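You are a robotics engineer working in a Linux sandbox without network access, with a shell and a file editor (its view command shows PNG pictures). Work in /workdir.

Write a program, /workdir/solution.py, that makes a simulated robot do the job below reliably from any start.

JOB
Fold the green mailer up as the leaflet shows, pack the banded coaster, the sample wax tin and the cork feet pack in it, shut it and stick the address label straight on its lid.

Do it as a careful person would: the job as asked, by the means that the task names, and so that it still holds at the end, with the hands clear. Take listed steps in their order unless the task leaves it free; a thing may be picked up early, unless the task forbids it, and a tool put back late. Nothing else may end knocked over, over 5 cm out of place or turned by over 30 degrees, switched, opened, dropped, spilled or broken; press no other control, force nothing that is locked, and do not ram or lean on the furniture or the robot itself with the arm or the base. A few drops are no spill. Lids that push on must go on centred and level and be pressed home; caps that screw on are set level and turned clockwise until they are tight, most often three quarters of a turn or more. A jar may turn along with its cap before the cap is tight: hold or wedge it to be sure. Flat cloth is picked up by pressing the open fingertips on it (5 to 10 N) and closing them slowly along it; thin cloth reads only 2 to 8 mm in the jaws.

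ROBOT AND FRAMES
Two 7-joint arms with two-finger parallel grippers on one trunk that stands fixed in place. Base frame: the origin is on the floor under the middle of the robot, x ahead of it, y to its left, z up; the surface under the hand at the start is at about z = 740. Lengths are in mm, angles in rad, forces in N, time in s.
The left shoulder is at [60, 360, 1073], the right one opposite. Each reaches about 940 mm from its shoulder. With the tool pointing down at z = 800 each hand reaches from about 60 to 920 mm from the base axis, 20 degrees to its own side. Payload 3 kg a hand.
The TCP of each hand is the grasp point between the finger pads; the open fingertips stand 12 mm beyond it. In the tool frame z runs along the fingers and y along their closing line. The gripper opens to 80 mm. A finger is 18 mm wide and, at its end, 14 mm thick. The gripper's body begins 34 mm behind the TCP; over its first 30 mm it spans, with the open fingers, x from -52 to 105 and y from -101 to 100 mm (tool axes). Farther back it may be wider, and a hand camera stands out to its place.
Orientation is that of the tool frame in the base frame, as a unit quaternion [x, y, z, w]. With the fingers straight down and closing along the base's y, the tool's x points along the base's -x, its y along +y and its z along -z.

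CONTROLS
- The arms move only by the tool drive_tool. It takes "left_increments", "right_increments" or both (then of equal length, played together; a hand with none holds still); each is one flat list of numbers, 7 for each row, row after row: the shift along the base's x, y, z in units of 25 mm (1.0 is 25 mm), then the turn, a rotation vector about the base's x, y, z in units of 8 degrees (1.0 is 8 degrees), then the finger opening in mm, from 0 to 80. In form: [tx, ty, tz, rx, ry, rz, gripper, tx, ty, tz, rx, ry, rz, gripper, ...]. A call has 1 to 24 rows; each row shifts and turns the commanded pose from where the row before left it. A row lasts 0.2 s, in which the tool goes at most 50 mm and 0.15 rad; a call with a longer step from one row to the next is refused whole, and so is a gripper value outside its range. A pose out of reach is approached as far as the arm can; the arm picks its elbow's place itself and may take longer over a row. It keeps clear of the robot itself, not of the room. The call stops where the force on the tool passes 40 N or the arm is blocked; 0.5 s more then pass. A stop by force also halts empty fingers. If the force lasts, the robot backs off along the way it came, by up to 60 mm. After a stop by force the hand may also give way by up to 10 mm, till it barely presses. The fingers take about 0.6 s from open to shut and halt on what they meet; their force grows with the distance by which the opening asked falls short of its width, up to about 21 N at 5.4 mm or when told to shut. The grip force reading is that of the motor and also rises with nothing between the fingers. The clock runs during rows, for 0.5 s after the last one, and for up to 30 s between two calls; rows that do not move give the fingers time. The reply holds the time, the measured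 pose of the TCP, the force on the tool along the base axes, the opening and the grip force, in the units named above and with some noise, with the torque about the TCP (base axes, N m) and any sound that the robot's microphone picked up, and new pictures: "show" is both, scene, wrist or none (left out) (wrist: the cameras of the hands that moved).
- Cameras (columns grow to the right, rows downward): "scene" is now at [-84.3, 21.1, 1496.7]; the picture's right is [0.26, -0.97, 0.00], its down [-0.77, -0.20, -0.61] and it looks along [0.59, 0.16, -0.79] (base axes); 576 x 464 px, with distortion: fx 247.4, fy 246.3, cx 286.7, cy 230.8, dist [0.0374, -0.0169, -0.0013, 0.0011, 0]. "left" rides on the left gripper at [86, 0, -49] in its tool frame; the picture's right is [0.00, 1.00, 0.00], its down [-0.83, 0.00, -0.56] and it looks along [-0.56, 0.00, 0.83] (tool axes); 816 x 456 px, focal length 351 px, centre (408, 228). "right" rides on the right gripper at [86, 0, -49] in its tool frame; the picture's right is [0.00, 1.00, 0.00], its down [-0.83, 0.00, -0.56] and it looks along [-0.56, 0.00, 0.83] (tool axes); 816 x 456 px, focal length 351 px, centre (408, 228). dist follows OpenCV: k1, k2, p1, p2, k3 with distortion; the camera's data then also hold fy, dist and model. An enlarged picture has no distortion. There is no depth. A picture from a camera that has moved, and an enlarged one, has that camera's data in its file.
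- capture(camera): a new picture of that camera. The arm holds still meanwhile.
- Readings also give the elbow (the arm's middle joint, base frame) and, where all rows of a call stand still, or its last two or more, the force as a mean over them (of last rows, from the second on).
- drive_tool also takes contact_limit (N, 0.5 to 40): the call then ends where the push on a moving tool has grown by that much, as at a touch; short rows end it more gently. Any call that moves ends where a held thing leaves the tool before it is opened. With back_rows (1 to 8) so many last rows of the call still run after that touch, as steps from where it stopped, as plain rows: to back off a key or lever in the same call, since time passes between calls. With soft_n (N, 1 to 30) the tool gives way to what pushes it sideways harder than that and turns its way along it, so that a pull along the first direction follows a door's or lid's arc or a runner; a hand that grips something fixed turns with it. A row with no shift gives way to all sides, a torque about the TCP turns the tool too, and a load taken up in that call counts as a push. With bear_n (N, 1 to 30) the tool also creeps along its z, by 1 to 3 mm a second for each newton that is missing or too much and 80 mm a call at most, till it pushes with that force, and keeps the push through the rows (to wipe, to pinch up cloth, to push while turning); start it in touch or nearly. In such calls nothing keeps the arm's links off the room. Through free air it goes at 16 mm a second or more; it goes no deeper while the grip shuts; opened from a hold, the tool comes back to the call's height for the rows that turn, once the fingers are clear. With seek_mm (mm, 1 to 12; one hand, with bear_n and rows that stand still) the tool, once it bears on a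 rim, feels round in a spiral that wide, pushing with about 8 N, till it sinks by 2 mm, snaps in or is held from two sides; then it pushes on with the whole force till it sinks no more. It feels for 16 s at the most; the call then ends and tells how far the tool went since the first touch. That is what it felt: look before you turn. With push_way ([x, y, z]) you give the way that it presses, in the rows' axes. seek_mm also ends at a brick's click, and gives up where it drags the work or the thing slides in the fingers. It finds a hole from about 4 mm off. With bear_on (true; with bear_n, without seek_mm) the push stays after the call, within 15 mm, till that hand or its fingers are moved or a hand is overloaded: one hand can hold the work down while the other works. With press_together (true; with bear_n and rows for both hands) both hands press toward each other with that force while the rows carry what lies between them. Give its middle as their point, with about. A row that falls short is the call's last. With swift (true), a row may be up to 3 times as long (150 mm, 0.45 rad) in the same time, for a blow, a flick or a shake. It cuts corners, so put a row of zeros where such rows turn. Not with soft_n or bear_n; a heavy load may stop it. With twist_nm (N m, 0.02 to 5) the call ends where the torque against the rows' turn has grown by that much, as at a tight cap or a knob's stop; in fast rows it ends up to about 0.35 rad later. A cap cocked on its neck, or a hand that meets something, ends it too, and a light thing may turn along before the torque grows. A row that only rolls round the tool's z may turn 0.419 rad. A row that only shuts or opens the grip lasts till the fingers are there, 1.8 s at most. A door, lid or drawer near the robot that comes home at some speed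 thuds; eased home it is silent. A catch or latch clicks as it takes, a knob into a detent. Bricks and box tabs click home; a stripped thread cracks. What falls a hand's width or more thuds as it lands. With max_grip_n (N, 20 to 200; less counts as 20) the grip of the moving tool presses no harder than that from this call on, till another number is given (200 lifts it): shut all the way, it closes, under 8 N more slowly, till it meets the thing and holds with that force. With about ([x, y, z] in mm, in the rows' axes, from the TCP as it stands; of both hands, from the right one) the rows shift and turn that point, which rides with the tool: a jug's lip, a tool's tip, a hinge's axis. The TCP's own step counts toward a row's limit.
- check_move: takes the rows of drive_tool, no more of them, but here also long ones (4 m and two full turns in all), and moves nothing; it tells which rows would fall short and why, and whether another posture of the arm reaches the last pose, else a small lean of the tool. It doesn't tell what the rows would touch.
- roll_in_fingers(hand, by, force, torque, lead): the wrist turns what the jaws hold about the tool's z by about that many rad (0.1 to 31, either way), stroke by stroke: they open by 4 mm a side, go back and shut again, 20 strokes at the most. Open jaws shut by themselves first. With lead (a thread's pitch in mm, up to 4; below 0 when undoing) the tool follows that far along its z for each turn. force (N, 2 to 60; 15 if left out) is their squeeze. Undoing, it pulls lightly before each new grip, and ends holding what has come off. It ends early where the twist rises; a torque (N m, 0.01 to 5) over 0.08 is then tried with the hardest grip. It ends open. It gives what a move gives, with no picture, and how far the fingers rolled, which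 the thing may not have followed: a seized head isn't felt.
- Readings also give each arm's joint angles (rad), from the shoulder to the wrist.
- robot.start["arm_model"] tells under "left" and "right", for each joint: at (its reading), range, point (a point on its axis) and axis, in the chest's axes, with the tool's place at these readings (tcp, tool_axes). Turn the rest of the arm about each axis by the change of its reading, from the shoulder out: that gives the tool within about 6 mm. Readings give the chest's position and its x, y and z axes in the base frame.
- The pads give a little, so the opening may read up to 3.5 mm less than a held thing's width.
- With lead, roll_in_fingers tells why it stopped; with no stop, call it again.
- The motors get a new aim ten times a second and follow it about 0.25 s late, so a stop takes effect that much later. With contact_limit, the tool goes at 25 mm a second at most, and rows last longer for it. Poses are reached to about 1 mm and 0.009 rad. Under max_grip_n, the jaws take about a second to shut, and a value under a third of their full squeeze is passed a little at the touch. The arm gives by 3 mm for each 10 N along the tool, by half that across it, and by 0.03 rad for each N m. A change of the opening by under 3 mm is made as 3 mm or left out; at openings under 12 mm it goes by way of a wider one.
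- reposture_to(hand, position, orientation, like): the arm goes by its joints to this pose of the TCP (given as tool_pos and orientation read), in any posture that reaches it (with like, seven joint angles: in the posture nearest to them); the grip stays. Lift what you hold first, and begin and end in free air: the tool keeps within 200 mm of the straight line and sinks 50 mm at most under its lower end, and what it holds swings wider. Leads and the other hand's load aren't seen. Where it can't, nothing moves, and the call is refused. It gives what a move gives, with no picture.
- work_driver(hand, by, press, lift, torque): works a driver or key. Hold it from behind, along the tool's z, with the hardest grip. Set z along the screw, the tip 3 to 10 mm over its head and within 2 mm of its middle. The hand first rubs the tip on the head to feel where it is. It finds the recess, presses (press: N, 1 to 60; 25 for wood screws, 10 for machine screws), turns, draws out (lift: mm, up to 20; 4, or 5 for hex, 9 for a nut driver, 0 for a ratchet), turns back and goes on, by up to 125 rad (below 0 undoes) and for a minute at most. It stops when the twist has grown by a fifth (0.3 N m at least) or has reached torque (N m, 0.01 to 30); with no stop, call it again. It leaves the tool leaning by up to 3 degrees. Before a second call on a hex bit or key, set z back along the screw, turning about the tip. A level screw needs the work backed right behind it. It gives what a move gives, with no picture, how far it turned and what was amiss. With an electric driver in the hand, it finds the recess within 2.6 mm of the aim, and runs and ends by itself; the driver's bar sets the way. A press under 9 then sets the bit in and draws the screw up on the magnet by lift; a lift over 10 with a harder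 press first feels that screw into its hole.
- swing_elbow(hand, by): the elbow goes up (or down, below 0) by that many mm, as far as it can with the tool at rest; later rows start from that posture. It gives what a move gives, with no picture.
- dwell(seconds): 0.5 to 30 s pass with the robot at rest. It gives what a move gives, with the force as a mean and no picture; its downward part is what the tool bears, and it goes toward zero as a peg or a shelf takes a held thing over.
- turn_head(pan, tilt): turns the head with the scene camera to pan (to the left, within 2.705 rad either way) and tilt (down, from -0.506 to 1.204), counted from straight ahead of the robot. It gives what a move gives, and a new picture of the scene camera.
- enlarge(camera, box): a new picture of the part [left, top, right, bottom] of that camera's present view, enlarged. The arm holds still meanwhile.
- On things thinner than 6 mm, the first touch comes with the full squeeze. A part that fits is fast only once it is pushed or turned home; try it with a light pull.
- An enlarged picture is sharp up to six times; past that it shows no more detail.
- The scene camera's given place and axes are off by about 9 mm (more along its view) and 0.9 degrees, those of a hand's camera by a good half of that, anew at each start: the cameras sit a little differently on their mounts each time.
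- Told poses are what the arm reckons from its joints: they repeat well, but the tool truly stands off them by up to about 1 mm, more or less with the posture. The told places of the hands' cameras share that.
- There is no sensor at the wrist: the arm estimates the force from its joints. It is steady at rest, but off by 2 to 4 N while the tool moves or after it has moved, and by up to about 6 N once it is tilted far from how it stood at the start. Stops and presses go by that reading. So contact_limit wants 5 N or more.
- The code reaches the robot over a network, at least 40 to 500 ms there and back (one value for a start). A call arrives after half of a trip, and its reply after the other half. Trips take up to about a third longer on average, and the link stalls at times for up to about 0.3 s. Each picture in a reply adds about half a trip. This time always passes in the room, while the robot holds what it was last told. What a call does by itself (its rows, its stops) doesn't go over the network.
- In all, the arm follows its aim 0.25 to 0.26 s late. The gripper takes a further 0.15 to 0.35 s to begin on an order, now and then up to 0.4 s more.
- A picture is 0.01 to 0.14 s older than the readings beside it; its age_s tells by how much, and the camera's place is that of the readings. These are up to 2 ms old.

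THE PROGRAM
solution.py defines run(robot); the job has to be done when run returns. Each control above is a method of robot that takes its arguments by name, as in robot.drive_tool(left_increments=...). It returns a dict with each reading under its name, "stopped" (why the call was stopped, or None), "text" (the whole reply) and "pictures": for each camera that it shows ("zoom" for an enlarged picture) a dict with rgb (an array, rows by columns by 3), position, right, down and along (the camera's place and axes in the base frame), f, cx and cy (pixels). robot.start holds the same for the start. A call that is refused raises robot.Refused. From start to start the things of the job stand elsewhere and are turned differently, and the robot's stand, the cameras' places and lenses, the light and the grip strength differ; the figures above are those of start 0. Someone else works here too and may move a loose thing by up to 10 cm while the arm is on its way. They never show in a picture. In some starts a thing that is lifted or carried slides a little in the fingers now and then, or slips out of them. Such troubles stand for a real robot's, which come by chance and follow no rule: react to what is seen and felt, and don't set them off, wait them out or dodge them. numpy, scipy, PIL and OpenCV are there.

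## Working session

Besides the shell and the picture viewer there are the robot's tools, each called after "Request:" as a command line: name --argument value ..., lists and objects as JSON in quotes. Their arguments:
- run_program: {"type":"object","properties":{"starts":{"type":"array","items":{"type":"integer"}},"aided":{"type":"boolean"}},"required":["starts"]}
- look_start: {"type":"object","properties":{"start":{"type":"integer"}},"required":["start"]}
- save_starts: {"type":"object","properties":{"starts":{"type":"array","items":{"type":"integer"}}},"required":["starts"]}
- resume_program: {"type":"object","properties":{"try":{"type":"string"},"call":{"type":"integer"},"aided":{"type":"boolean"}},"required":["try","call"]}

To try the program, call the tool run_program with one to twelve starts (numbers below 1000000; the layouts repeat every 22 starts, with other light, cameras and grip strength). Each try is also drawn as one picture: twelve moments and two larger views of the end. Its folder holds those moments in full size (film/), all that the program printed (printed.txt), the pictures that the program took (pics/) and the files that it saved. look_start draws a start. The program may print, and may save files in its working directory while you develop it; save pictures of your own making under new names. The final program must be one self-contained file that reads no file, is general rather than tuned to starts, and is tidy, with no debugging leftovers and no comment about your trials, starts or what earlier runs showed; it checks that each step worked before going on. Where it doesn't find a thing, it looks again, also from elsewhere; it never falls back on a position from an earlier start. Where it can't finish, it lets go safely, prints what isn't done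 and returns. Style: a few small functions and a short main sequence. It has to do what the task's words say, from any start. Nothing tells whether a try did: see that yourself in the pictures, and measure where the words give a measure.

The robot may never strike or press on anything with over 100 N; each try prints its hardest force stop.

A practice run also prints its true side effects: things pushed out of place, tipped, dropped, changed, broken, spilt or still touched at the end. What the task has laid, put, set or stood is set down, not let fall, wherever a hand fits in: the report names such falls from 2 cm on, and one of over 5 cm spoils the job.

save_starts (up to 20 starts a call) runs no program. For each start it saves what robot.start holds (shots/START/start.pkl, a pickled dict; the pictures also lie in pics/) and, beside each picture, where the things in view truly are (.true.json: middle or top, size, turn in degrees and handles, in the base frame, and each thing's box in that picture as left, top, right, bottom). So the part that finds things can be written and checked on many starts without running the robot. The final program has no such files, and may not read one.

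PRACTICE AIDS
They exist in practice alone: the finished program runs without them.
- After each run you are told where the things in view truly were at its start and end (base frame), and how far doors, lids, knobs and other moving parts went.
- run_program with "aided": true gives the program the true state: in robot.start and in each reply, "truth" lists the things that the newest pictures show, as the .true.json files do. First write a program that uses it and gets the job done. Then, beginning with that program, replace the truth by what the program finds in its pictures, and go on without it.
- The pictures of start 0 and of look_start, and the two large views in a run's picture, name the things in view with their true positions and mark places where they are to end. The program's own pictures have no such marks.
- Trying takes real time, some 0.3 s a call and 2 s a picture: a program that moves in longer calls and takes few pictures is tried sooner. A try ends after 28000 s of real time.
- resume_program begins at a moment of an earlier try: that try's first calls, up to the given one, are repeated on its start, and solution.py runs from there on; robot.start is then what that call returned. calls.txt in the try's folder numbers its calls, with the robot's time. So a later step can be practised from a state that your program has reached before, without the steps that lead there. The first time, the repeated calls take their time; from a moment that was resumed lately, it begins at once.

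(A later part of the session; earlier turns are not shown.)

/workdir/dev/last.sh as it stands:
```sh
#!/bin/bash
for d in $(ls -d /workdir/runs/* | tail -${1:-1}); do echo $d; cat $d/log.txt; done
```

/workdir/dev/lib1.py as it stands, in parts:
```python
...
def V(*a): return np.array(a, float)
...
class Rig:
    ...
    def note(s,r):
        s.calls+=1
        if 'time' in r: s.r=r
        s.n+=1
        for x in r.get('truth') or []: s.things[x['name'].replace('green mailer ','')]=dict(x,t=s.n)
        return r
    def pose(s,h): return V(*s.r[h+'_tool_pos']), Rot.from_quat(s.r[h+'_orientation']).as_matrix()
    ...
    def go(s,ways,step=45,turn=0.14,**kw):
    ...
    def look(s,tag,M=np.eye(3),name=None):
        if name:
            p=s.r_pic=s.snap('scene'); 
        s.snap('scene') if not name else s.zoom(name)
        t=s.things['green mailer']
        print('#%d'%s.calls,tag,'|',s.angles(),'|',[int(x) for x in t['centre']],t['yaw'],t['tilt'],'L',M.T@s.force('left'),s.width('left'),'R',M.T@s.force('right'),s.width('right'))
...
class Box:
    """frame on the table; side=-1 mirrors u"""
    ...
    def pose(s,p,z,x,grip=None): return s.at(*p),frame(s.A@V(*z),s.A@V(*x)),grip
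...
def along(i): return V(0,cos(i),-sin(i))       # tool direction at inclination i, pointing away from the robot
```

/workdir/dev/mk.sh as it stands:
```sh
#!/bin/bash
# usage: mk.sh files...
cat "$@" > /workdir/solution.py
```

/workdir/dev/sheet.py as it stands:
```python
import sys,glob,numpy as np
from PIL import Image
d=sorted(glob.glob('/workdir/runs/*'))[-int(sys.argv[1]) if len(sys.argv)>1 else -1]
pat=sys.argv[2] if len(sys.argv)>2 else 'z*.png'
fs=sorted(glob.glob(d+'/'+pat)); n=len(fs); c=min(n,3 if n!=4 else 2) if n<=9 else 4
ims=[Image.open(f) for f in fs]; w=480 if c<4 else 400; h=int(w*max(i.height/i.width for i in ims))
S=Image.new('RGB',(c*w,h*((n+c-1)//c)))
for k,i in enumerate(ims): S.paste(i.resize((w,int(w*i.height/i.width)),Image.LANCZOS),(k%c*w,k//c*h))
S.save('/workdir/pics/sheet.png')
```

View /workdir/pics/sheet.png

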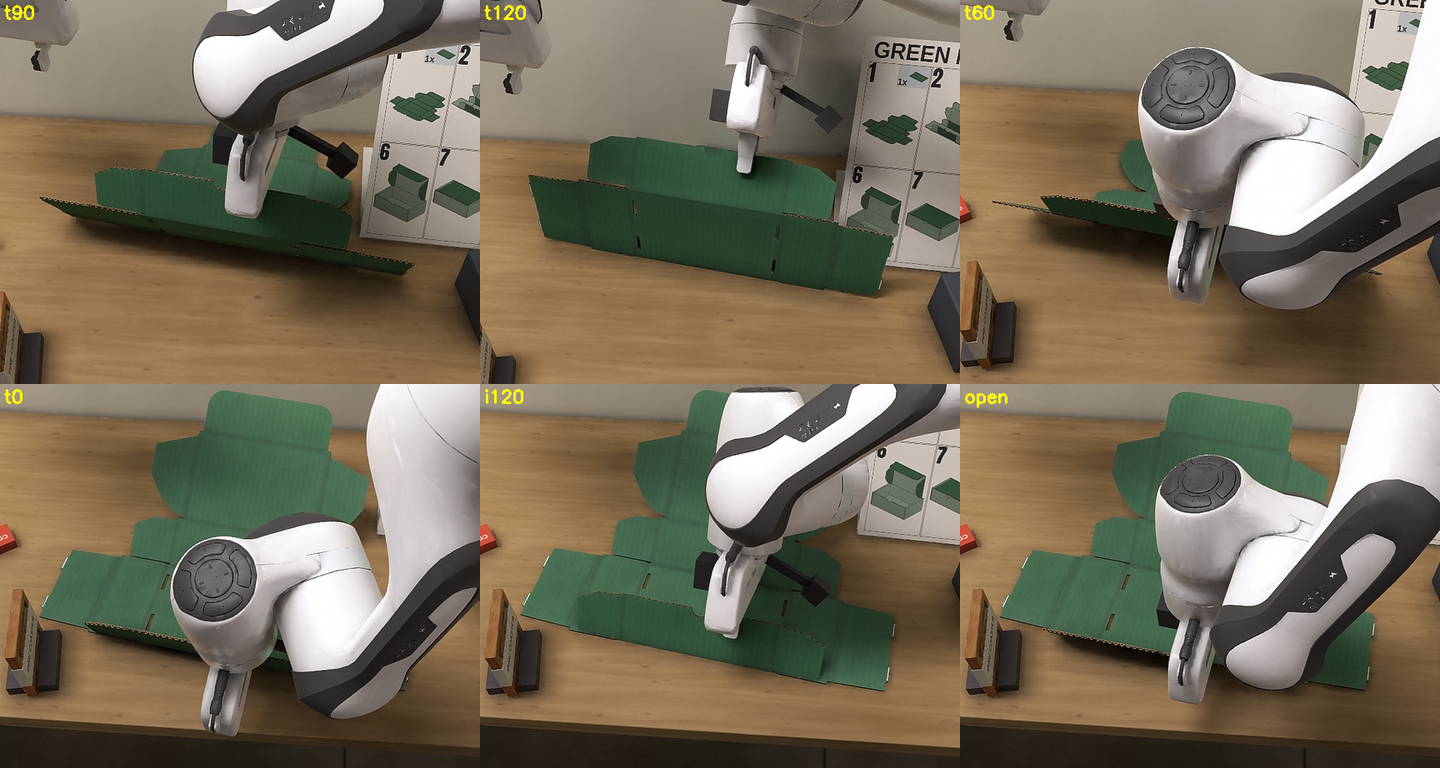

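Request:
resume_program --try "034_start1" --call 99 --aided true

```text
start 1: the program ran to its end; ended at 316 s after 72 calls; force stops 0; side effects: pk box front is still touched; picture: runs/035_start1/film.png
truly, at the start (base frame, mm): green mailer middle [410.0, 85.0, 741.0], turned -99.0 degrees; banded coaster middle [322.0, 318.0, 791.0], turned -90.0 degrees; green mailer inside top [414.0, 84.0, 743.0], turned -99.0 degrees; sample wax tin middle [341.0, 425.0, 748.0], turned -175.0 degrees; cork feet pack middle [503.0, 432.0, 748.0], turned 126.0 degrees; address label middle [426.0, -325.0, 815.0], turned -77.0 degrees; green mailer left inner wall middle [443.0, 292.0, 741.0], turned to 0.0 degrees (shut 90.0, open 0.0); green mailer left wall top middle [437.0, 257.0, 741.0], turned to 0.0 degrees (shut 90.0, open 0.0); coaster stand middle [322.0, 318.0, 748.0], turned -80.0 degrees; green mailer tuck flap middle [693.0, 40.0, 741.0], turned to -0.0 degrees (shut 90.0, open 0.0); green mailer right lid wing middle [584.0, -61.0, 741.0], turned to 0.0 degrees (shut 90.0, open 0.0); green mailer left outer wall middle [432.0, 220.0, 741.0], turned to 0.0 degrees (shut 90.0, open 0.0); green mailer lid middle [601.0, 55.0, 741.0], turned to -0.0 degrees (shut 90.0, open 0.0); green mailer left front ear middle [335.0, 227.0, 741.0], turned to -0.0 degrees (shut 90.0, open 0.0); green mailer left back ear middle [525.0, 197.0, 741.0], turned to 0.0 degrees (shut 90.0, open 0.0); mailer leaflet middle [650.0, -335.0, 873.0], turned -94.0 degrees
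truly, at the end (base frame, mm): green mailer middle [408.0, 81.0, 753.0], turned -99.0 degrees; banded coaster middle [322.0, 318.0, 791.0], turned -90.0 degrees; green mailer inside top [412.0, 80.0, 754.0], turned -99.0 degrees; sample wax tin middle [341.0, 425.0, 748.0], turned -175.0 degrees; cork feet pack middle [503.0, 432.0, 748.0], turned 126.0 degrees; address label middle [426.0, -325.0, 815.0], turned -77.0 degrees; green mailer front wall middle [342.0, 91.0, 797.0], turned to 73.0 degrees (shut 90.0, open 0.0); green mailer right front ear middle [321.0, -36.0, 796.0], turned to -1.4 degrees (shut 90.0, open 0.0); green mailer right outer wall middle [387.0, -54.0, 753.0], turned to 0.6 degrees (shut 90.0, open 0.0); green mailer left front ear middle [362.0, 219.0, 796.0], turned to -0.2 degrees (shut 90.0, open 0.0); green mailer back wall middle [503.0, 66.0, 749.0], turned to 22.3 degrees (shut 90.0, open 0.0); green mailer right inner wall middle [376.0, -127.0, 754.0], turned to -0.0 degrees (shut 90.0, open 0.0); green mailer right back ear middle [481.0, -61.0, 749.0], turned to 0.1 degrees (shut 90.0, open 0.0); green mailer left outer wall middle [430.0, 216.0, 753.0], turned to 0.5 degrees (shut 90.0, open 0.0); green mailer left wall top middle [435.0, 253.0, 753.0], turned to -0.0 degrees (shut 90.0, open 0.0); green mailer left back ear middle [522.0, 193.0, 748.0], turned to 0.1 degrees (shut 90.0, open 0.0)
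truly, parts that move: green mailer left inner wall turns from 90 (shut) to 0 (open) degrees: 0 at the start, 0 to 0 on the way, -0 at the end; green mailer left wall top turns from 90 (shut) to 0 (open) degrees: 0 at the start, 0 to 0 on the way, -0 at the end; green mailer tuck flap turns from 90 (shut) to 0 (open) degrees: -0 at the start, -0 to -0 on the way, -0 at the end; green mailer right lid wing turns from 90 (shut) to 0 (open) degrees: 0 at the start, 0 to 0.3 on the way, 0.3 at the end; green mailer left outer wall turns from 90 (shut) to 0 (open) degrees: 0 at the start, -0.1 to 0.6 on the way, 0.5 at the end; green mailer lid turns from 90 (shut) to 0 (open) degrees: -0 at the start, -0.5 to 6.1 on the way, -0.5 at the end; green mailer left front ear turns from 90 (shut) to 0 (open) degrees: -0 at the start, -0.2 to -0 on the way, -0.2 at the end; green mailer left back ear turns from 90 (shut) to 0 (open) degrees: 0 at the start, 0 to 0.1 on the way, 0.1 at the end
```

```bash
cd /workdir; dev/last.sh 1; grep -h "RIW=" runs/0[01]*/log.txt | cut -c1-50 | tail -12
```

```text
/workdir/runs/035_start1
(61.6, 35.0)
(61.5, 35.0)
to 100 99.8 hold 0 n 1 rest (60.8, 35.1) 10 s later (60.8, 35.1)
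to 120 120.1 hold 0 n 1 rest (63.8, 35.2) 10 s later (63.8, 35.2)
to 120 120.8 hold 30 n 1 rest (69.7, 35.0) 10 s later (69.7, 35.0)
to 120 121.0 hold 0 n 3 rest (71.3, 35.1) 10 s later (71.3, 35.1)
to 135 133.8 hold 0 n 1 rest (74.6, 17.5) 10 s later (74.6, 17.5)
to 135 126.6 hold 30 n 1 rest (73.0, 22.3) 10 s later (73.0, 22.3)
    (195, 52) RIW=67 RWT=1 [411.0, 88.0, 741.0] -9
    (170, 52) RIW=80 RWT=13 [411.0, 88.0, 741.0] -
    (150, 50) RIW=102 ROW=3 [411.0, 88.0, 741.0] -
    (125, 48) RIW=123 ROW=8 [411.0, 88.0, 741.0] -
    105 RIW=125 ROW=0 [411.0, 88.0, 741.0] -99.0 0
    rel RIW=93 [412.0, 88.0, 741.0] -99.0 0 F [-1.
    85 RIW=67 RWT=3 [412.0, 87.0, 741.0] -99.0 0 F
    rel RIW=42 [412.0, 87.0, 741.0] -99.0 0 F [-2.
    10 s RIW=42 [412.0, 87.0, 741.0] -99.0 0 F [-2
    70 RIW=52 RWT=1 [433.0, 177.0, 741.0] -101.0 0
    rel RIW=52 RWT=1 [433.0, 177.0, 741.0] -101.0 
    10 s RIW=52 RWT=1 [433.0, 177.0, 741.0] -101.0
```

```bash
cd /workdir; cat > dev/g2.py <<'E'
FH=V(0,-63.8,1.45); BH=V(0,63.8,1.45)
def wall_grip(b,u,incl,tilt=0,grip=0,dv=0,dz=0):
    hinge=BH-127.6*along(tilt)+V(u,dv,dz)
    return b.pose(hinge-57*along(incl),along(incl),OUT,grip)
def main(g):
    b=Box((412,84),-99); S=1; H=-1; M=b.M; U=45
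    def st(tag,name=None): g.look(tag,M,name)
    for t,i,dz in ((55,75,0),(66,94,0),(80,113,-1),(95,122,-2.5),(110,125,-3),(125,125,-3),(140,125,-2),(155,125,0),(165,125,0),(172,125,0)):
        g.go({S:[wall_grip(b,U,i,t,dv=8,dz=dz)]},step=11); st((t,i),'t%d'%t if t in (140,172) else None)
    g.note(g.robot.dwell(seconds=3)); st('held')
    for t,i in ((155,125),(140,125),(120,120),(100,105),(80,85),(62,72)):
        g.go({S:[wall_grip(b,U,i,t,dv=8)]},step=11); st((t,i),'t%d'%t if t in (62,) else None)
    for t in (45,25,0):
        g.go({S:[wall_grip(b,U,72,t+9,dv=6),wall_grip(b,U,72,t,dv=6)]},step=11); st(t,'t%d'%t if t in (0,) else None)
E
dev/mk.sh dev/lib1.py dev/g2.py
```

```text
(no output)
```

Request:
resume_program --try "033_start1" --call 51 --aided true

```text
start 1: the program ran to its end; ended at 85 s after 45 calls; force stops 0; side effects: pk box front is still touched; pressed on wally- with the arm or base; picture: runs/036_start1/film.png
truly, at the start (base frame, mm): green mailer middle [410.0, 85.0, 741.0], turned -99.0 degrees; banded coaster middle [322.0, 318.0, 791.0], turned -90.0 degrees; green mailer inside top [414.0, 84.0, 743.0], turned -99.0 degrees; sample wax tin middle [341.0, 425.0, 748.0], turned -175.0 degrees; cork feet pack middle [503.0, 432.0, 748.0], turned 126.0 degrees; address label middle [426.0, -325.0, 815.0], turned -77.0 degrees; green mailer left inner wall middle [443.0, 292.0, 741.0], turned to 0.0 degrees (shut 90.0, open 0.0); green mailer left wall top middle [437.0, 257.0, 741.0], turned to 0.0 degrees (shut 90.0, open 0.0); coaster stand middle [322.0, 318.0, 748.0], turned -80.0 degrees; green mailer tuck flap middle [693.0, 40.0, 741.0], turned to -0.0 degrees (shut 90.0, open 0.0);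 green mailer right lid wing middle [584.0, -61.0, 741.0], turned to 0.0 degrees (shut 90.0, open 0.0); green mailer left outer wall middle [432.0, 220.0, 741.0], turned to 0.0 degrees (shut 90.0, open 0.0); green mailer lid middle [601.0, 55.0, 741.0], turned to -0.0 degrees (shut 90.0, open 0.0); green mailer left front ear middle [335.0, 227.0, 741.0], turned to -0.0 degrees (shut 90.0, open 0.0); green mailer left back ear middle [525.0, 197.0, 741.0], turned to 0.0 degrees (shut 90.0, open 0.0); mailer leaflet middle [650.0, -335.0, 873.0], turned -94.0 degrees
truly, at the end (base frame, mm): green mailer middle [417.0, 82.0, 743.0], turned -99.0 degrees; banded coaster middle [322.0, 318.0, 791.0], turned -90.0 degrees; green mailer inside top [421.0, 82.0, 744.0], turned -99.0 degrees; sample wax tin middle [341.0, 425.0, 748.0], turned -175.0 degrees; cork feet pack middle [503.0, 432.0, 748.0], turned 126.0 degrees; address label middle [426.0, -325.0, 815.0], turned -77.0 degrees; green mailer front wall middle [343.0, 94.0, 775.0], turned to 69.8 degrees (shut 90.0, open 0.0); green mailer right front ear middle [324.0, -33.0, 774.0], turned to 0.0 degrees (shut 90.0, open 0.0); green mailer right outer wall middle [396.0, -53.0, 743.0], turned to 0.7 degrees (shut 90.0, open 0.0); green mailer back wall middle [496.0, 70.0, 771.0], turned to 62.3 degrees (shut 90.0, open 0.0); green mailer left front ear middle [363.0, 221.0, 774.0], turned to 0.0 degrees (shut 90.0, open 0.0); green mailer right back ear middle [476.0, -57.0, 770.0], turned to 0.3 degrees (shut 90.0, open 0.0); green mailer right inner wall middle [385.0, -125.0, 744.0], turned to -0.0 degrees (shut 90.0, open 0.0); green mailer left outer wall middle [438.0, 218.0, 743.0], turned to -0.0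 degrees (shut 90.0, open 0.0); green mailer left lid wing middle [560.0, 179.0, 856.0], turned to 0.4 degrees (shut 90.0, open 0.0); green mailer lid middle [542.0, 63.0, 855.0], turned to 0.1 degrees (shut 90.0, open 0.0)
truly, parts that move: green mailer left inner wall turns from 90 (shut) to 0 (open) degrees: 0 at the start, 0 to 0 on the way, -0 at the end; green mailer left wall top turns from 90 (shut) to 0 (open) degrees: 0 at the start, 0 to 0 on the way, -0 at the end; green mailer tuck flap turns from 90 (shut) to 0 (open) degrees: -0 at the start, -0 to 0.1 on the way, 0.1 at the end; green mailer right lid wing turns from 90 (shut) to 0 (open) degrees: 0 at the start, 0 to 0.3 on the way, 0.3 at the end; green mailer left outer wall turns from 90 (shut) to 0 (open) degrees: 0 at the start, -0.8 to 0 on the way, -0 at the end; green mailer lid turns from 90 (shut) to 0 (open) degrees: -0 at the start, -0 to 6.1 on the way, 0.1 at the end; green mailer left front ear turns from 90 (shut) to 0 (open) degrees: -0 at the start, -0 to -0 on the way, 0 at the end; green mailer left back ear turns from 90 (shut) to 0 (open) degrees: 0 at the start, 0 to 0.1 on the way, 0.1 at the end
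```

```bash
cd /workdir; dev/last.sh 1 | cut -c1-200; python dev/sheet.py
```

```text
/workdir/runs/036_start1
#3 (55, 75) | BW=45 FW=23 | [451, 77, 798] -99.0 51 L [ 0.2 -0.3 -0.5] 80.0 R [-0.7 -0.9  4.1] 2.4
#5 (66, 94) | BW=52 FW=34 | [464, 75, 804] -99.0 59 L [0.3 0.  0.1] 80.0 R [-0.1 -0.6  2.7] 2.5
#7 (80, 113) | BW=68 FW=41 | [481, 72, 806] -99.0 71 L [-0.4  0.7  0.6] 80.0 R [ 0.2 -2.3  5.1] 2.5
#9 (95, 122) | BW=86 FW=37 | [499, 68, 805] -99.0 86 L [ 0.2 -0.1  0.9] 80.0 R [ 0.4 -2.4  7.4] 2.5
#11 (110, 125) | BW=100 FW=26 | [515, 66, 804] -99.0 100 L [ 0.2  0.8 -0.1] 80.0 R [-0.7  0.2 17.3] 2.5
SHORT right [ 5.  -0.7 12.4] 1 [ 0.3  0.8  0.2  1.3  0.2  1.5 -0.9]
#13 (125, 125) | BW=116 FW=11 | [531, 64, 799] -99.0 116 L [ 0.2  0.6 -0.2] 80.0 R [-3.7  5.1 25.7] 2.5
#16 (140, 125) | BW=137 FW=-13 L=3 ROW=-2 | [531, 63, 786] -99.0 140 L [ 0.3  0.2 -0.3] 80.0 R [1.5 1.3 9.7] 2.6
NOTE 17 ['the right wrist leant on something, up to 64 N', 'hardest press of base, trunk or arm so far: 64 N', 'stopped in row 3 (right hand): the arm was blocked (hand on something outside); the comm
#18 (155, 125) | BW=136 FW=-12 L=5 ROW=-2 | [531, 63, 788] -99.0 140 L [ 0.6 -0.5  0.1] 80.0 R [ 1.6 -0.5  3.1] 2.5
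NOTE 19 ['the right wrist leant on something, up to 44 N', 'hardest press of base, trunk or arm so far: 64 N', 'stopped in row 2 (right hand): the arm was blocked (hand on something outside); the comm
#20 (165, 125) | BW=134 FW=-8 L=3 ROW=-1 | [531, 63, 789] -99.0 137 L [-0.2 -0.4  0. ] 80.0 R [ 0.9 -1.1  2.4] 2.5
NOTE 21 ['the right wrist leant on something, up to 65 N', 'hardest press of base, trunk or arm so far: 65 N', 'stopped in row 3 (right hand): the arm was blocked (hand on something outside); the comm
#23 (172, 125) | BW=135 FW=-6 ROW=-1 | [523, 64, 787] -99.0 135 L [-0.6  0.2 -0.3] 80.0 R [-1.1  4.3  4.2] 2.5
#25 held | BW=134 FW=-6 L=1 ROW=-1 | [524, 64, 788] -99.0 135 L [-0.8  0.2 -0.2] 80.0 R [-2.   1.7  2.5] 2.5
NOTE 26 ['the right wrist leant on something, up to 80 N', 'hardest press of base, trunk or arm so far: 79 N', 'stopped in row 4 (right hand): the arm was blocked (hand on something outside); the comm
#27 (155, 125) | BW=134 FW=-7 L=3 ROW=-1 | [526, 64, 788] -99.0 137 L [ 0.3 -1.5 -0.1] 80.0 R [-0.  -0.4  2.8] 2.5
NOTE 28 ['the right wrist leant on something, up to 9 N', 'hardest press of base, trunk or arm so far: 79 N']
#29 (140, 125) | BW=136 FW=-14 L=4 ROW=-1 | [529, 64, 787] -99.0 140 L [-0.5 -0.7  0.2] 80.0 R [-1.4 -1.9  6.1] 2.5
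NOTE 30 ['hardest press of base, trunk or arm so far: 79 N']
#31 (120, 120) | BW=119 L=1 ROW=-1 | [513, 67, 798] -100.0 120 L [-0.1  0.4  0.4] 80.0 R [0.5 0.8 2.9] 2.5
NOTE 32 ['hardest press of base, trunk or arm so far: 79 N']
#33 (100, 105) | BW=100 FW=4 L=1 ROW=-1 | [491, 70, 805] -99.0 101 L [-1.   0.1  0.3] 80.0 R [-0.7  1.3  0. ] 2.4
NOTE 34 ['hardest press of base, trunk or arm so far: 79 N']
#35 (80, 85) | BW=82 FW=3 LOW=-1 | [468, 74, 805] -99.0 82 L [-0.   0.7 -0.7] 80.0 R [ 1.1  0.7 -0.1] 2.4
NOTE 36 ['hardest press of base, trunk or arm so far: 79 N']
#38 (62, 72) | BW=64 FW=8 | [449, 77, 800] -99.0 64 L [-0.5  0.4 -0.3] 80.0 R [ 0.3 -0.2  4.1] 2.4
NOTE 39 ['hardest press of base, trunk or arm so far: 79 N']
#40 45 | BW=62 FW=24 | [433, 80, 789] -99.0 47 L [ 0.2  0.4 -0.4] 80.0 R [ 2.4 -0.8  7.7] 2.4
NOTE 41 ['hardest press of base, trunk or arm so far: 79 N']
#42 25 | BW=62 FW=45 | [422, 82, 770] -99.0 26 L [ 0.3  0.4 -0.2] 80.0 R [-1.6 -2.5  5.5] 2.5
NOTE 43 ['hardest press of base, trunk or arm so far: 79 N']
#45 0 | BW=62 FW=70 | [417, 82, 743] -99.0 1 L [ 0.1  0.4 -0.3] 80.0 R [-0.4  2.5  5.1] 2.5
```

```bash
cd /workdir; ls; ls dev; cat dev/lib1.py
```

```text
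dev
pics
runs
shots
solution.py
start0
arm.py
cal.py
e1.py
e2.py
e3.py
e4.py
e5.py
e6.py
f1.py
f2.py
f3.py
f4.py
f5.py
g1.py
g2.py
g3.py
last.sh
lay.py
lib0.py
lib1.py
mk.sh
plan.py
rect.py
sheet.py
import numpy as np, cv2, pickle, sys
from scipy.spatial.transform import Rotation as Rot
from PIL import Image
np.set_printoptions(precision=1, suppress=True, linewidth=200)
def V(*a): return np.array(a, float)
def unit(v): v=np.asarray(v,float); return v/np.linalg.norm(v)
def frame(z, x):
    z=unit(z); x=np.asarray(x,float); x=unit(x-z*(x@z)); return np.column_stack([x,np.cross(z,x),z])
def rot(axis, deg): return Rot.from_rotvec(unit(axis)*np.radians(deg)).as_matrix()
def sin(a): return np.sin(np.radians(a))
def cos(a): return np.cos(np.radians(a))
def lerp(a,b,t): return np.asarray(a,float)*(1-t)+np.asarray(b,float)*t
HANDS=('left','right'); HAND={1:'right',-1:'left'}
UP=V(0,0,1)
class Abort(Exception): pass
def run(robot):
    g=Rig(robot)
    try: main(g)
    except Abort: g.look('ABORT',name='abort')
class Rig:
    strict=True
    def __init__(s, robot):
        sys.stdout=open('log.txt','w',buffering=1)
        s.robot=robot; s.r=robot.start if 'time' in robot.start else robot.dwell(seconds=0.5); s.grip={h:float(np.clip(s.r[h+'_grip_width'],0,80)) for h in HANDS}
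        for h in HANDS:
            if s.grip[h]<5: s.grip[h]=0.
        s.n=0; s.things={}; s.cmd={h:s.pose(h) for h in HANDS}; s.calls=0
        s.note(s.r); s.calls=0
        if s.r['time']>0: s.snap('scene'); s.calls=1+('time' not in robot.start)
    def note(s,r):
        s.calls+=1
        if 'time' in r: s.r=r
        s.n+=1
        for x in r.get('truth') or []: s.things[x['name'].replace('green mailer ','')]=dict(x,t=s.n)
        return r
    def pose(s,h): return V(*s.r[h+'_tool_pos']), Rot.from_quat(s.r[h+'_orientation']).as_matrix()
    def force(s,h): return V(*s.r[h+'_contact_force'])
    def width(s,h): return s.r[h+'_grip_width']
    def rows(s,h,way,step,turn):
        p,R=s.cmd[h]; g=s.grip[h]; out=[]
        for w in way:
            q=p if w[0] is None else np.asarray(w[0],float); Q=R if len(w)<2 or w[1] is None else w[1]
            g=g if len(w)<3 or w[2] is None else w[2]
            rv=Rot.from_matrix(Q@R.T).as_rotvec()
            n=max(1,int(np.ceil(max(np.linalg.norm(q-p)/step,np.linalg.norm(rv)/turn))))
            out+=[[*((q-p)/n/25),*(np.degrees(rv)/n/8),g]]*n
            p,R=q,Q
        s.grip[h]=g; s.cmd[h]=(p,R)
        return out
    def go(s,ways,step=45,turn=0.14,**kw):
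        rows={HAND.get(h,h):s.rows(HAND.get(h,h),w,step,turn) for h,w in ways.items() if w}
        n=max(map(len,rows.values()))
        for h in rows: rows[h]+=[[0]*6+[s.grip[h]]]*(n-len(rows[h]))
        for i in range(0,n,24):
            a={h+'_increments':[float(x) for r in rows[h][i:i+24] for x in r] for h in rows}
            r=s.note(s.robot.drive_tool(**a,**kw))
            extra=[l for l in r['text'].split('\n') if not l.startswith(('time','left_','right_','chest','head','left joints','right joints','stops so','truth'))]
            if extra: print('NOTE',s.calls,[e[:150] for e in extra])
            if any('out of reach' in e for e in extra):
                print('JOINTS',s.r['left_joint angles'],s.r['right_joint angles'])
                if s.strict: raise Abort
            if r['stopped']:
                for h in rows: s.cmd[h]=s.pose(h)
                break
        for h in rows:
            e=s.pose(h)[0]-s.cmd[h][0]; a=np.degrees(Rot.from_matrix(s.pose(h)[1]@s.cmd[h][1].T).magnitude())
            if np.linalg.norm(e)>10 or a>4: print('SHORT',h,e,round(a),np.round(s.r[h+'_joint angles'],2))
            if np.linalg.norm(e)>16 or a>8: s.cmd[h]=s.pose(h)
        return r
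    def snap(s,cam,name=None,box=None):
        r=s.note(s.robot.enlarge(camera=cam,box=box) if box else s.robot.capture(camera=cam))
        pic=r['pictures']['zoom' if box else cam]
        if name:
            Image.fromarray(pic['rgb']).save(name+'.png'); pickle.dump(pic,open(name+'.pkl','wb'))
        return pic
    def angles(s):
        return ' '.join(''.join(w[0] for w in k.split()).upper()+'=%.0f'%v['now'] for k,v in sorted(s.things.items()) if 'now' in v and v['t']==s.n and abs(v['now'])>0.7)
    def look(s,tag,M=np.eye(3),name=None):
        if name:
            p=s.r_pic=s.snap('scene'); 
        s.snap('scene') if not name else s.zoom(name)
        t=s.things['green mailer']
        print('#%d'%s.calls,tag,'|',s.angles(),'|',[int(x) for x in t['centre']],t['yaw'],t['tilt'],'L',M.T@s.force('left'),s.width('left'),'R',M.T@s.force('right'),s.width('right'))
    def zoom(s,name,half=75):
        p=s.r_pic; d=V(*s.things['green mailer']['centre'])+V(0,0,70)-p['position']; z=d@p['along']
        x,y=p['cx']+p['f']*(d@p['right'])/z,p['cy']+p['f']*(d@p['down'])/z
        r=s.note(s.robot.enlarge(camera='scene',box=[int(x-half*1.24),int(y-half),int(x+half*1.24),int(y+half)]))
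        s.shots=getattr(s,'shots',0)+1
        im=r['pictures']['zoom']['rgb'].copy(); cv2.putText(im,name,(5,22),0,0.7,(255,255,0),2)
        Image.fromarray(im).save('z%02d.png'%s.shots)
class Box:
    """frame on the table; side=-1 mirrors u"""
    def __init__(s,c,yaw,side=1): s.c=V(c[0],c[1],740); s.yaw=yaw; s.M=rot(UP,yaw); s.side=side; s.A=s.M@np.diag([side,1,1])
    def on(s,side): return Box(s.c,s.yaw,side)
    def at(s,*p): return s.c+s.A@V(*p)
    def pose(s,p,z,x,grip=None): return s.at(*p),frame(s.A@V(*z),s.A@V(*x)),grip
    def tip(s,p,z,x,grip=None): return s.pose(V(*p)-12*unit(z),z,x,grip)
def true_box(g):
    t=g.things['green mailer']; n=t['t']
    A=[(0,0)]; B=[t['centre'][:2]]
    for k,a in {'left outer wall':(-103.2,0),'right outer wall':(103.2,0),'front wall':(0,-63.8),'back wall':(0,63.8)}.items():
        x=g.things.get(k)
        if x and x['t']==n: A.append(a); B.append(x['pivot'][:2])
    A=np.array(A,float); B=np.array(B,float); a=A-A.mean(0); b=B-B.mean(0); yaw=t['yaw']
    if len(A)>2: yaw=np.clip(np.degrees(np.arctan2((a[:,0]*b[:,1]-a[:,1]*b[:,0]).sum(),(a*b).sum())),yaw-0.5,yaw+0.5)
    if t['tilt']>2: return Box(V(*t['centre'])-rot(UP,yaw)[:,1]*63.8*(1-cos(t['tilt'])),yaw)
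    return Box(B.mean(0)-rot(UP,yaw)[:2,:2]@A.mean(0),yaw)
DN=(0,0,-1); OUT=(1,0,0); IN=(-1,0,0); FRONT=(0,-1,0); BACK=(0,1,0)
STILL=[(None,)]
def along(i): return V(0,cos(i),-sin(i))       # tool direction at inclination i, pointing away from the robot
```

```bash
cd /workdir; cat dev/f3.py; echo ------; cat dev/g1.py; echo ------; cat dev/g2.py; echo -----; cat dev/mk.sh dev/last.sh dev/sheet.py
```

```text
FH=V(0,-63.8,1.45); BH=V(0,63.8,1.45)
def wall_grip(b,u,incl,tilt=0,grip=0,dv=0,dz=0):
    hinge=BH-127.6*along(tilt)+V(u,dv,dz)
    return b.pose(hinge-52*along(incl),along(incl),OUT,grip)
def main(g):
    b=true_box(g); S=1; H=-1; M=b.M; U=45
    g.go({H:[b.on(H).pose((300,0,270),DN,FRONT)]})
    def edge(phi,press,incl=87,dz=0.8,d=0):
        z=along(incl); n=V(0,sin(incl),cos(incl)); E=BH-(194-press)*along(phi)+V(U,0,dz)
        return b.pose(E+(d-12)*z+35*n,z,OUT,70)
    g.go({S:[edge(0,-6,dz=150)]}); g.go({S:[edge(0,-6,dz=20)]})
    h=b.on(H); z=rot(UP,-45)@along(120); x=V(-1,-1,0)
    g.go({H:[h.tip((220,160,200),DN,FRONT),h.tip((20,170,80),z,x),h.tip((0,150,20),z,x)]}); g.go({H:[h.tip((0,150,9),z,x)]},step=4)
    g.go({H:STILL*3},bear_n=27,bear_on=True,push_way=[0,0,-1])
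    def st(tag,name=None): g.look(tag,M,name)
    g.go({S:[edge(0,-6)]},step=4)
    g.go({S:STILL*3},bear_n=6,push_way=[0,0,-1])
    p=1
    while p<12:
        g.go({S:[edge(0,p)]},step=1.5,bear_n=6,push_way=[0,0,-1])
        if g.width('right')>70.75: break
        p+=1.2
    st('push %.1f'%p); p+=1
    for a in (1.5,5,10,16,22,28,34,40,45):
        g.go({S:[edge(a,p)]},step=6); st('%g %.1f'%(a,p))
        if g.width('right')<70.12: return
        p+=np.clip((71.0-g.width('right'))*2,-1,1.5)
    pass
    for a in (38,30,25):
        g.go({S:[edge(a,p-4)]},step=11); st(a)
    g.go({S:[edge(25,-25)]},step=11); st('rel','rel')
------
FH=V(0,-63.8,1.45); BH=V(0,63.8,1.45)
def wall_grip(b,u,incl,tilt=0,grip=0,dv=0,dz=0):
    hinge=BH-127.6*along(tilt)+V(u,dv,dz)
    return b.pose(hinge-59*along(incl),along(incl),OUT,grip)
def main(g):
    b=true_box(g); S=1; H=-1; M=b.M; U=45
    def edge(phi,press,incl=87,dz=0,d=0,o=70):
        z=along(incl); n=V(0,sin(incl),cos(incl)); E=BH-(194-press)*along(phi)+V(U,0,dz)
        return b.pose(E+(d-12)*z+o/2*n,z,OUT,o)
    h=b.on(H); z=rot(UP,-45)@along(120); x=V(-1,-1,0)
    def st(tag,name=None): g.look(tag,M,name)
    g.go({S:[edge(16,-25,70),edge(8,-20,70,d=19),edge(8,-3,70,d=19)]},step=15); st('under')
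    g.go({S:[edge(a,a/15,70-a/6,d=19) for a in (15,25,35,45)]},step=11); st(45)
    g.go({S:[edge(45,3,60,d=19,o=40)]},step=5); st('o40')
    g.go({S:[wall_grip(b,U,58,47,40)]},step=5); st('in')
    g.go({S:[(None,None,0)]}); st('grip','grip'); print(g.r['right_grasp_force'])
    g.go({H:[h.tip((20,170,80),z,x),h.tip((280,150,260),DN,FRONT)]}); st('H off','off')
    for t in (55,65,75,85,95,105):
        g.go({S:[wall_grip(b,U,t+11,t,dv=-(t-47)*0.8,dz=-1.5)]},step=11); st(t,'t%d'%t if t in (75,105) else None); print('   ',M.T@V(*g.r['right_moment'])*100)
------
FH=V(0,-63.8,1.45); BH=V(0,63.8,1.45)
def wall_grip(b,u,incl,tilt=0,grip=0,dv=0,dz=0):
    hinge=BH-127.6*along(tilt)+V(u,dv,dz)
    return b.pose(hinge-57*along(incl),along(incl),OUT,grip)
def main(g):
    b=Box((412,84),-99); S=1; H=-1; M=b.M; U=45
    def st(tag,name=None): g.look(tag,M,name)
    for t,i,dz in ((55,75,0),(66,94,0),(80,113,-1),(95,122,-2.5),(110,125,-3),(125,125,-3),(140,125,-2),(155,125,0),(165,125,0),(172,125,0)):
        g.go({S:[wall_grip(b,U,i,t,dv=8,dz=dz)]},step=11); st((t,i),'t%d'%t if t in (140,172) else None)
    g.note(g.robot.dwell(seconds=3)); st('held')
    for t,i in ((155,125),(140,125),(120,120),(100,105),(80,85),(62,72)):
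        g.go({S:[wall_grip(b,U,i,t,dv=8)]},step=11); st((t,i),'t%d'%t if t in (62,) else None)
    for t in (45,25,0):
        g.go({S:[wall_grip(b,U,72,t+9,dv=6),wall_grip(b,U,72,t,dv=6)]},step=11); st(t,'t%d'%t if t in (0,) else None)
-----
#!/bin/bash
# usage: mk.sh files...
cat "$@" > /workdir/solution.py
#!/bin/bash
for d in $(ls -d /workdir/runs/* | tail -${1:-1}); do echo $d; cat $d/log.txt; done
import sys,glob,numpy as np
from PIL import Image
d=sorted(glob.glob('/workdir/runs/*'))[-int(sys.argv[1]) if len(sys.argv)>1 else -1]
pat=sys.argv[2] if len(sys.argv)>2 else 'z*.png'
fs=sorted(glob.glob(d+'/'+pat)); n=len(fs); c=min(n,3 if n!=4 else 2) if n<=9 else 4
ims=[Image.open(f) for f in fs]; w=480 if c<4 else 400; h=int(w*max(i.height/i.width for i in ims))
S=Image.new('RGB',(c*w,h*((n+c-1)//c)))
for k,i in enumerate(ims): S.paste(i.resize((w,int(w*i.height/i.width)),Image.LANCZOS),(k%c*w,k//c*h))
S.save('/workdir/pics/sheet.png')
```

```bash
cd /workdir; cat dev/arm.py; echo ------; cat dev/plan.py; ls runs | tail -5; ls runs/036_start1
```

```text
import numpy as np,pickle
from scipy.spatial.transform import Rotation as Rot
AM=pickle.load(open('/workdir/shots/1/start.pkl','rb'))['arm_model']
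def _rot(a,t):
    K=np.array([[0,-a[2],a[1]],[a[2],0,-a[0]],[-a[1],a[0],0]]); return np.eye(3)+np.sin(t)*K+(1-np.cos(t))*K@K
MOD={h:dict(at=np.array(m['at']),P=np.array(m['point'])+[0,0,1073],A=np.array(m['axis'])/np.linalg.norm(m['axis'],axis=1)[:,None],tcp=np.array(m['tcp'])+[0,0,1073],T=Rot.from_matrix(np.array(m['tool_axes']).T).as_matrix(),rng=np.array(m['range'])) for h,m in AM.items()}
def fk(h,q):
    m=MOD[h]; R=np.eye(3); t=np.zeros(3); P=[];A=[]
    for p,a,d in zip(m['P'],m['A'],np.array(q)-m['at']):
        P.append(R@p+t); A.append(R@a); Q=_rot(a,d); t=t+R@(p-Q@p); R=R@Q
    return np.array(P),np.array(A),R@m['tcp']+t,R@m['T']
def ik(h,p,R,q0=None,j3=0.07):
    q=np.array([0.6,0.3,j3,2.1,0,0.8,-0.8] if q0 is None else q0,float); m=MOD[h]
    for it in range(100):
        P,A,t,T=fk(h,q); e=np.r_[(p-t)/300,Rot.from_matrix(R@T.T).as_rotvec(),0.05*(j3-q[2])]
        J=np.vstack([np.cross(A,t-P).T/300,A.T,0.05*np.eye(7)[2]])
        d=J.T@np.linalg.solve(J@J.T+1e-4*np.eye(7),e); q=np.clip(q+d*min(1,0.3/max(1e-9,abs(d).max())),*m['rng'].T)
        if abs(d).max()<1e-4: break
    return q,np.linalg.norm(e[:6])*300
def caps(h,q):
    P,A,t,T=fk(h,q); x,y,z=T.T; f=A[4]*(1 if h=='right' else -1); s=A[5]*(1 if h=='right' else -1); w=P[4]
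    return {'elbow':(P[3]-60*A[3],P[3]+60*A[3],60),'fore':(w-310*f,w-210*f,60),'bulge':(w-200*f+80*s,w-20*f+80*s,28),'wrist':(w-10*s,w+70*s,50),
      'l6':(w,t-207*z,45),'l7':(t-270*z,t-130*z,44),'body':(t-70*z-72*y,t-70*z+72*y,33),'cam':(t-68*z+30*x,t-68*z+91*x,20),'fing':(t-15*z-40*y,t-15*z+40*y,18)}
def segd(a,b,c,d):
    t=np.linspace(0,1,13)[:,None]; p=a+(b-a)*t; e=d-c; s=np.clip((p-c)@e/(e@e),0,1)[:,None]; return np.linalg.norm(p-c-s*e,axis=1).min()
def gap(ql,qr,n=1):
    L=caps('left',ql);R=caps('right',qr)
    return sorted((round(segd(a[0],a[1],b[0],b[1])-a[2]-b[2]),k,l) for k,a in L.items() for l,b in R.items())[:n]
------
import sys,json,glob
sys.path.insert(0,'/workdir/dev')
from arm import *
exec(open('/workdir/dev/lib1.py').read())
LAY=[]
for k in range(12):
    T={}
    for f in glob.glob(f'/workdir/shots/{k}/pics/*.true.json'):
        for t in json.load(open(f))['things']: T[t['name']]=t
    LAY.append(T)
def box(k): m=LAY[k]['green mailer']; return Box(m['centre'],m['yaw'])
def sol(h,pose):
    q=np.array([0.6,0.3,0.07,2.1,0,0.8,-0.8]); best=None
    for j7 in (-0.8,-2.4,0.8):
        q[6]=j7; r=ik(h,pose[0],pose[1],q)
        if best is None or r[1]<best[1]: best=r
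        if r[1]<1: break
    return best
def pair(f,tag='',lays=range(12)):
    out=[]
    for k in lays:
        l,r=f(box(k)); ql,el=sol('left',l); qr,er=sol('right',r); g=gap(ql,qr)[0]
        out.append('%d%s%s'%(g[0],'' if g[0]>30 else g[1][0]+g[2][0],'' if max(el,er)<2 else '!L'*int(el>2)+'!R'*int(er>2)))
    print(tag,' '.join(out))
032_start1
033_start1
034_start1
035_start1
036_start1
calls.txt
film
film.png
log.txt
pics
printed.txt
solution.py
z01.png
z02.png
z03.png
z04.png
```

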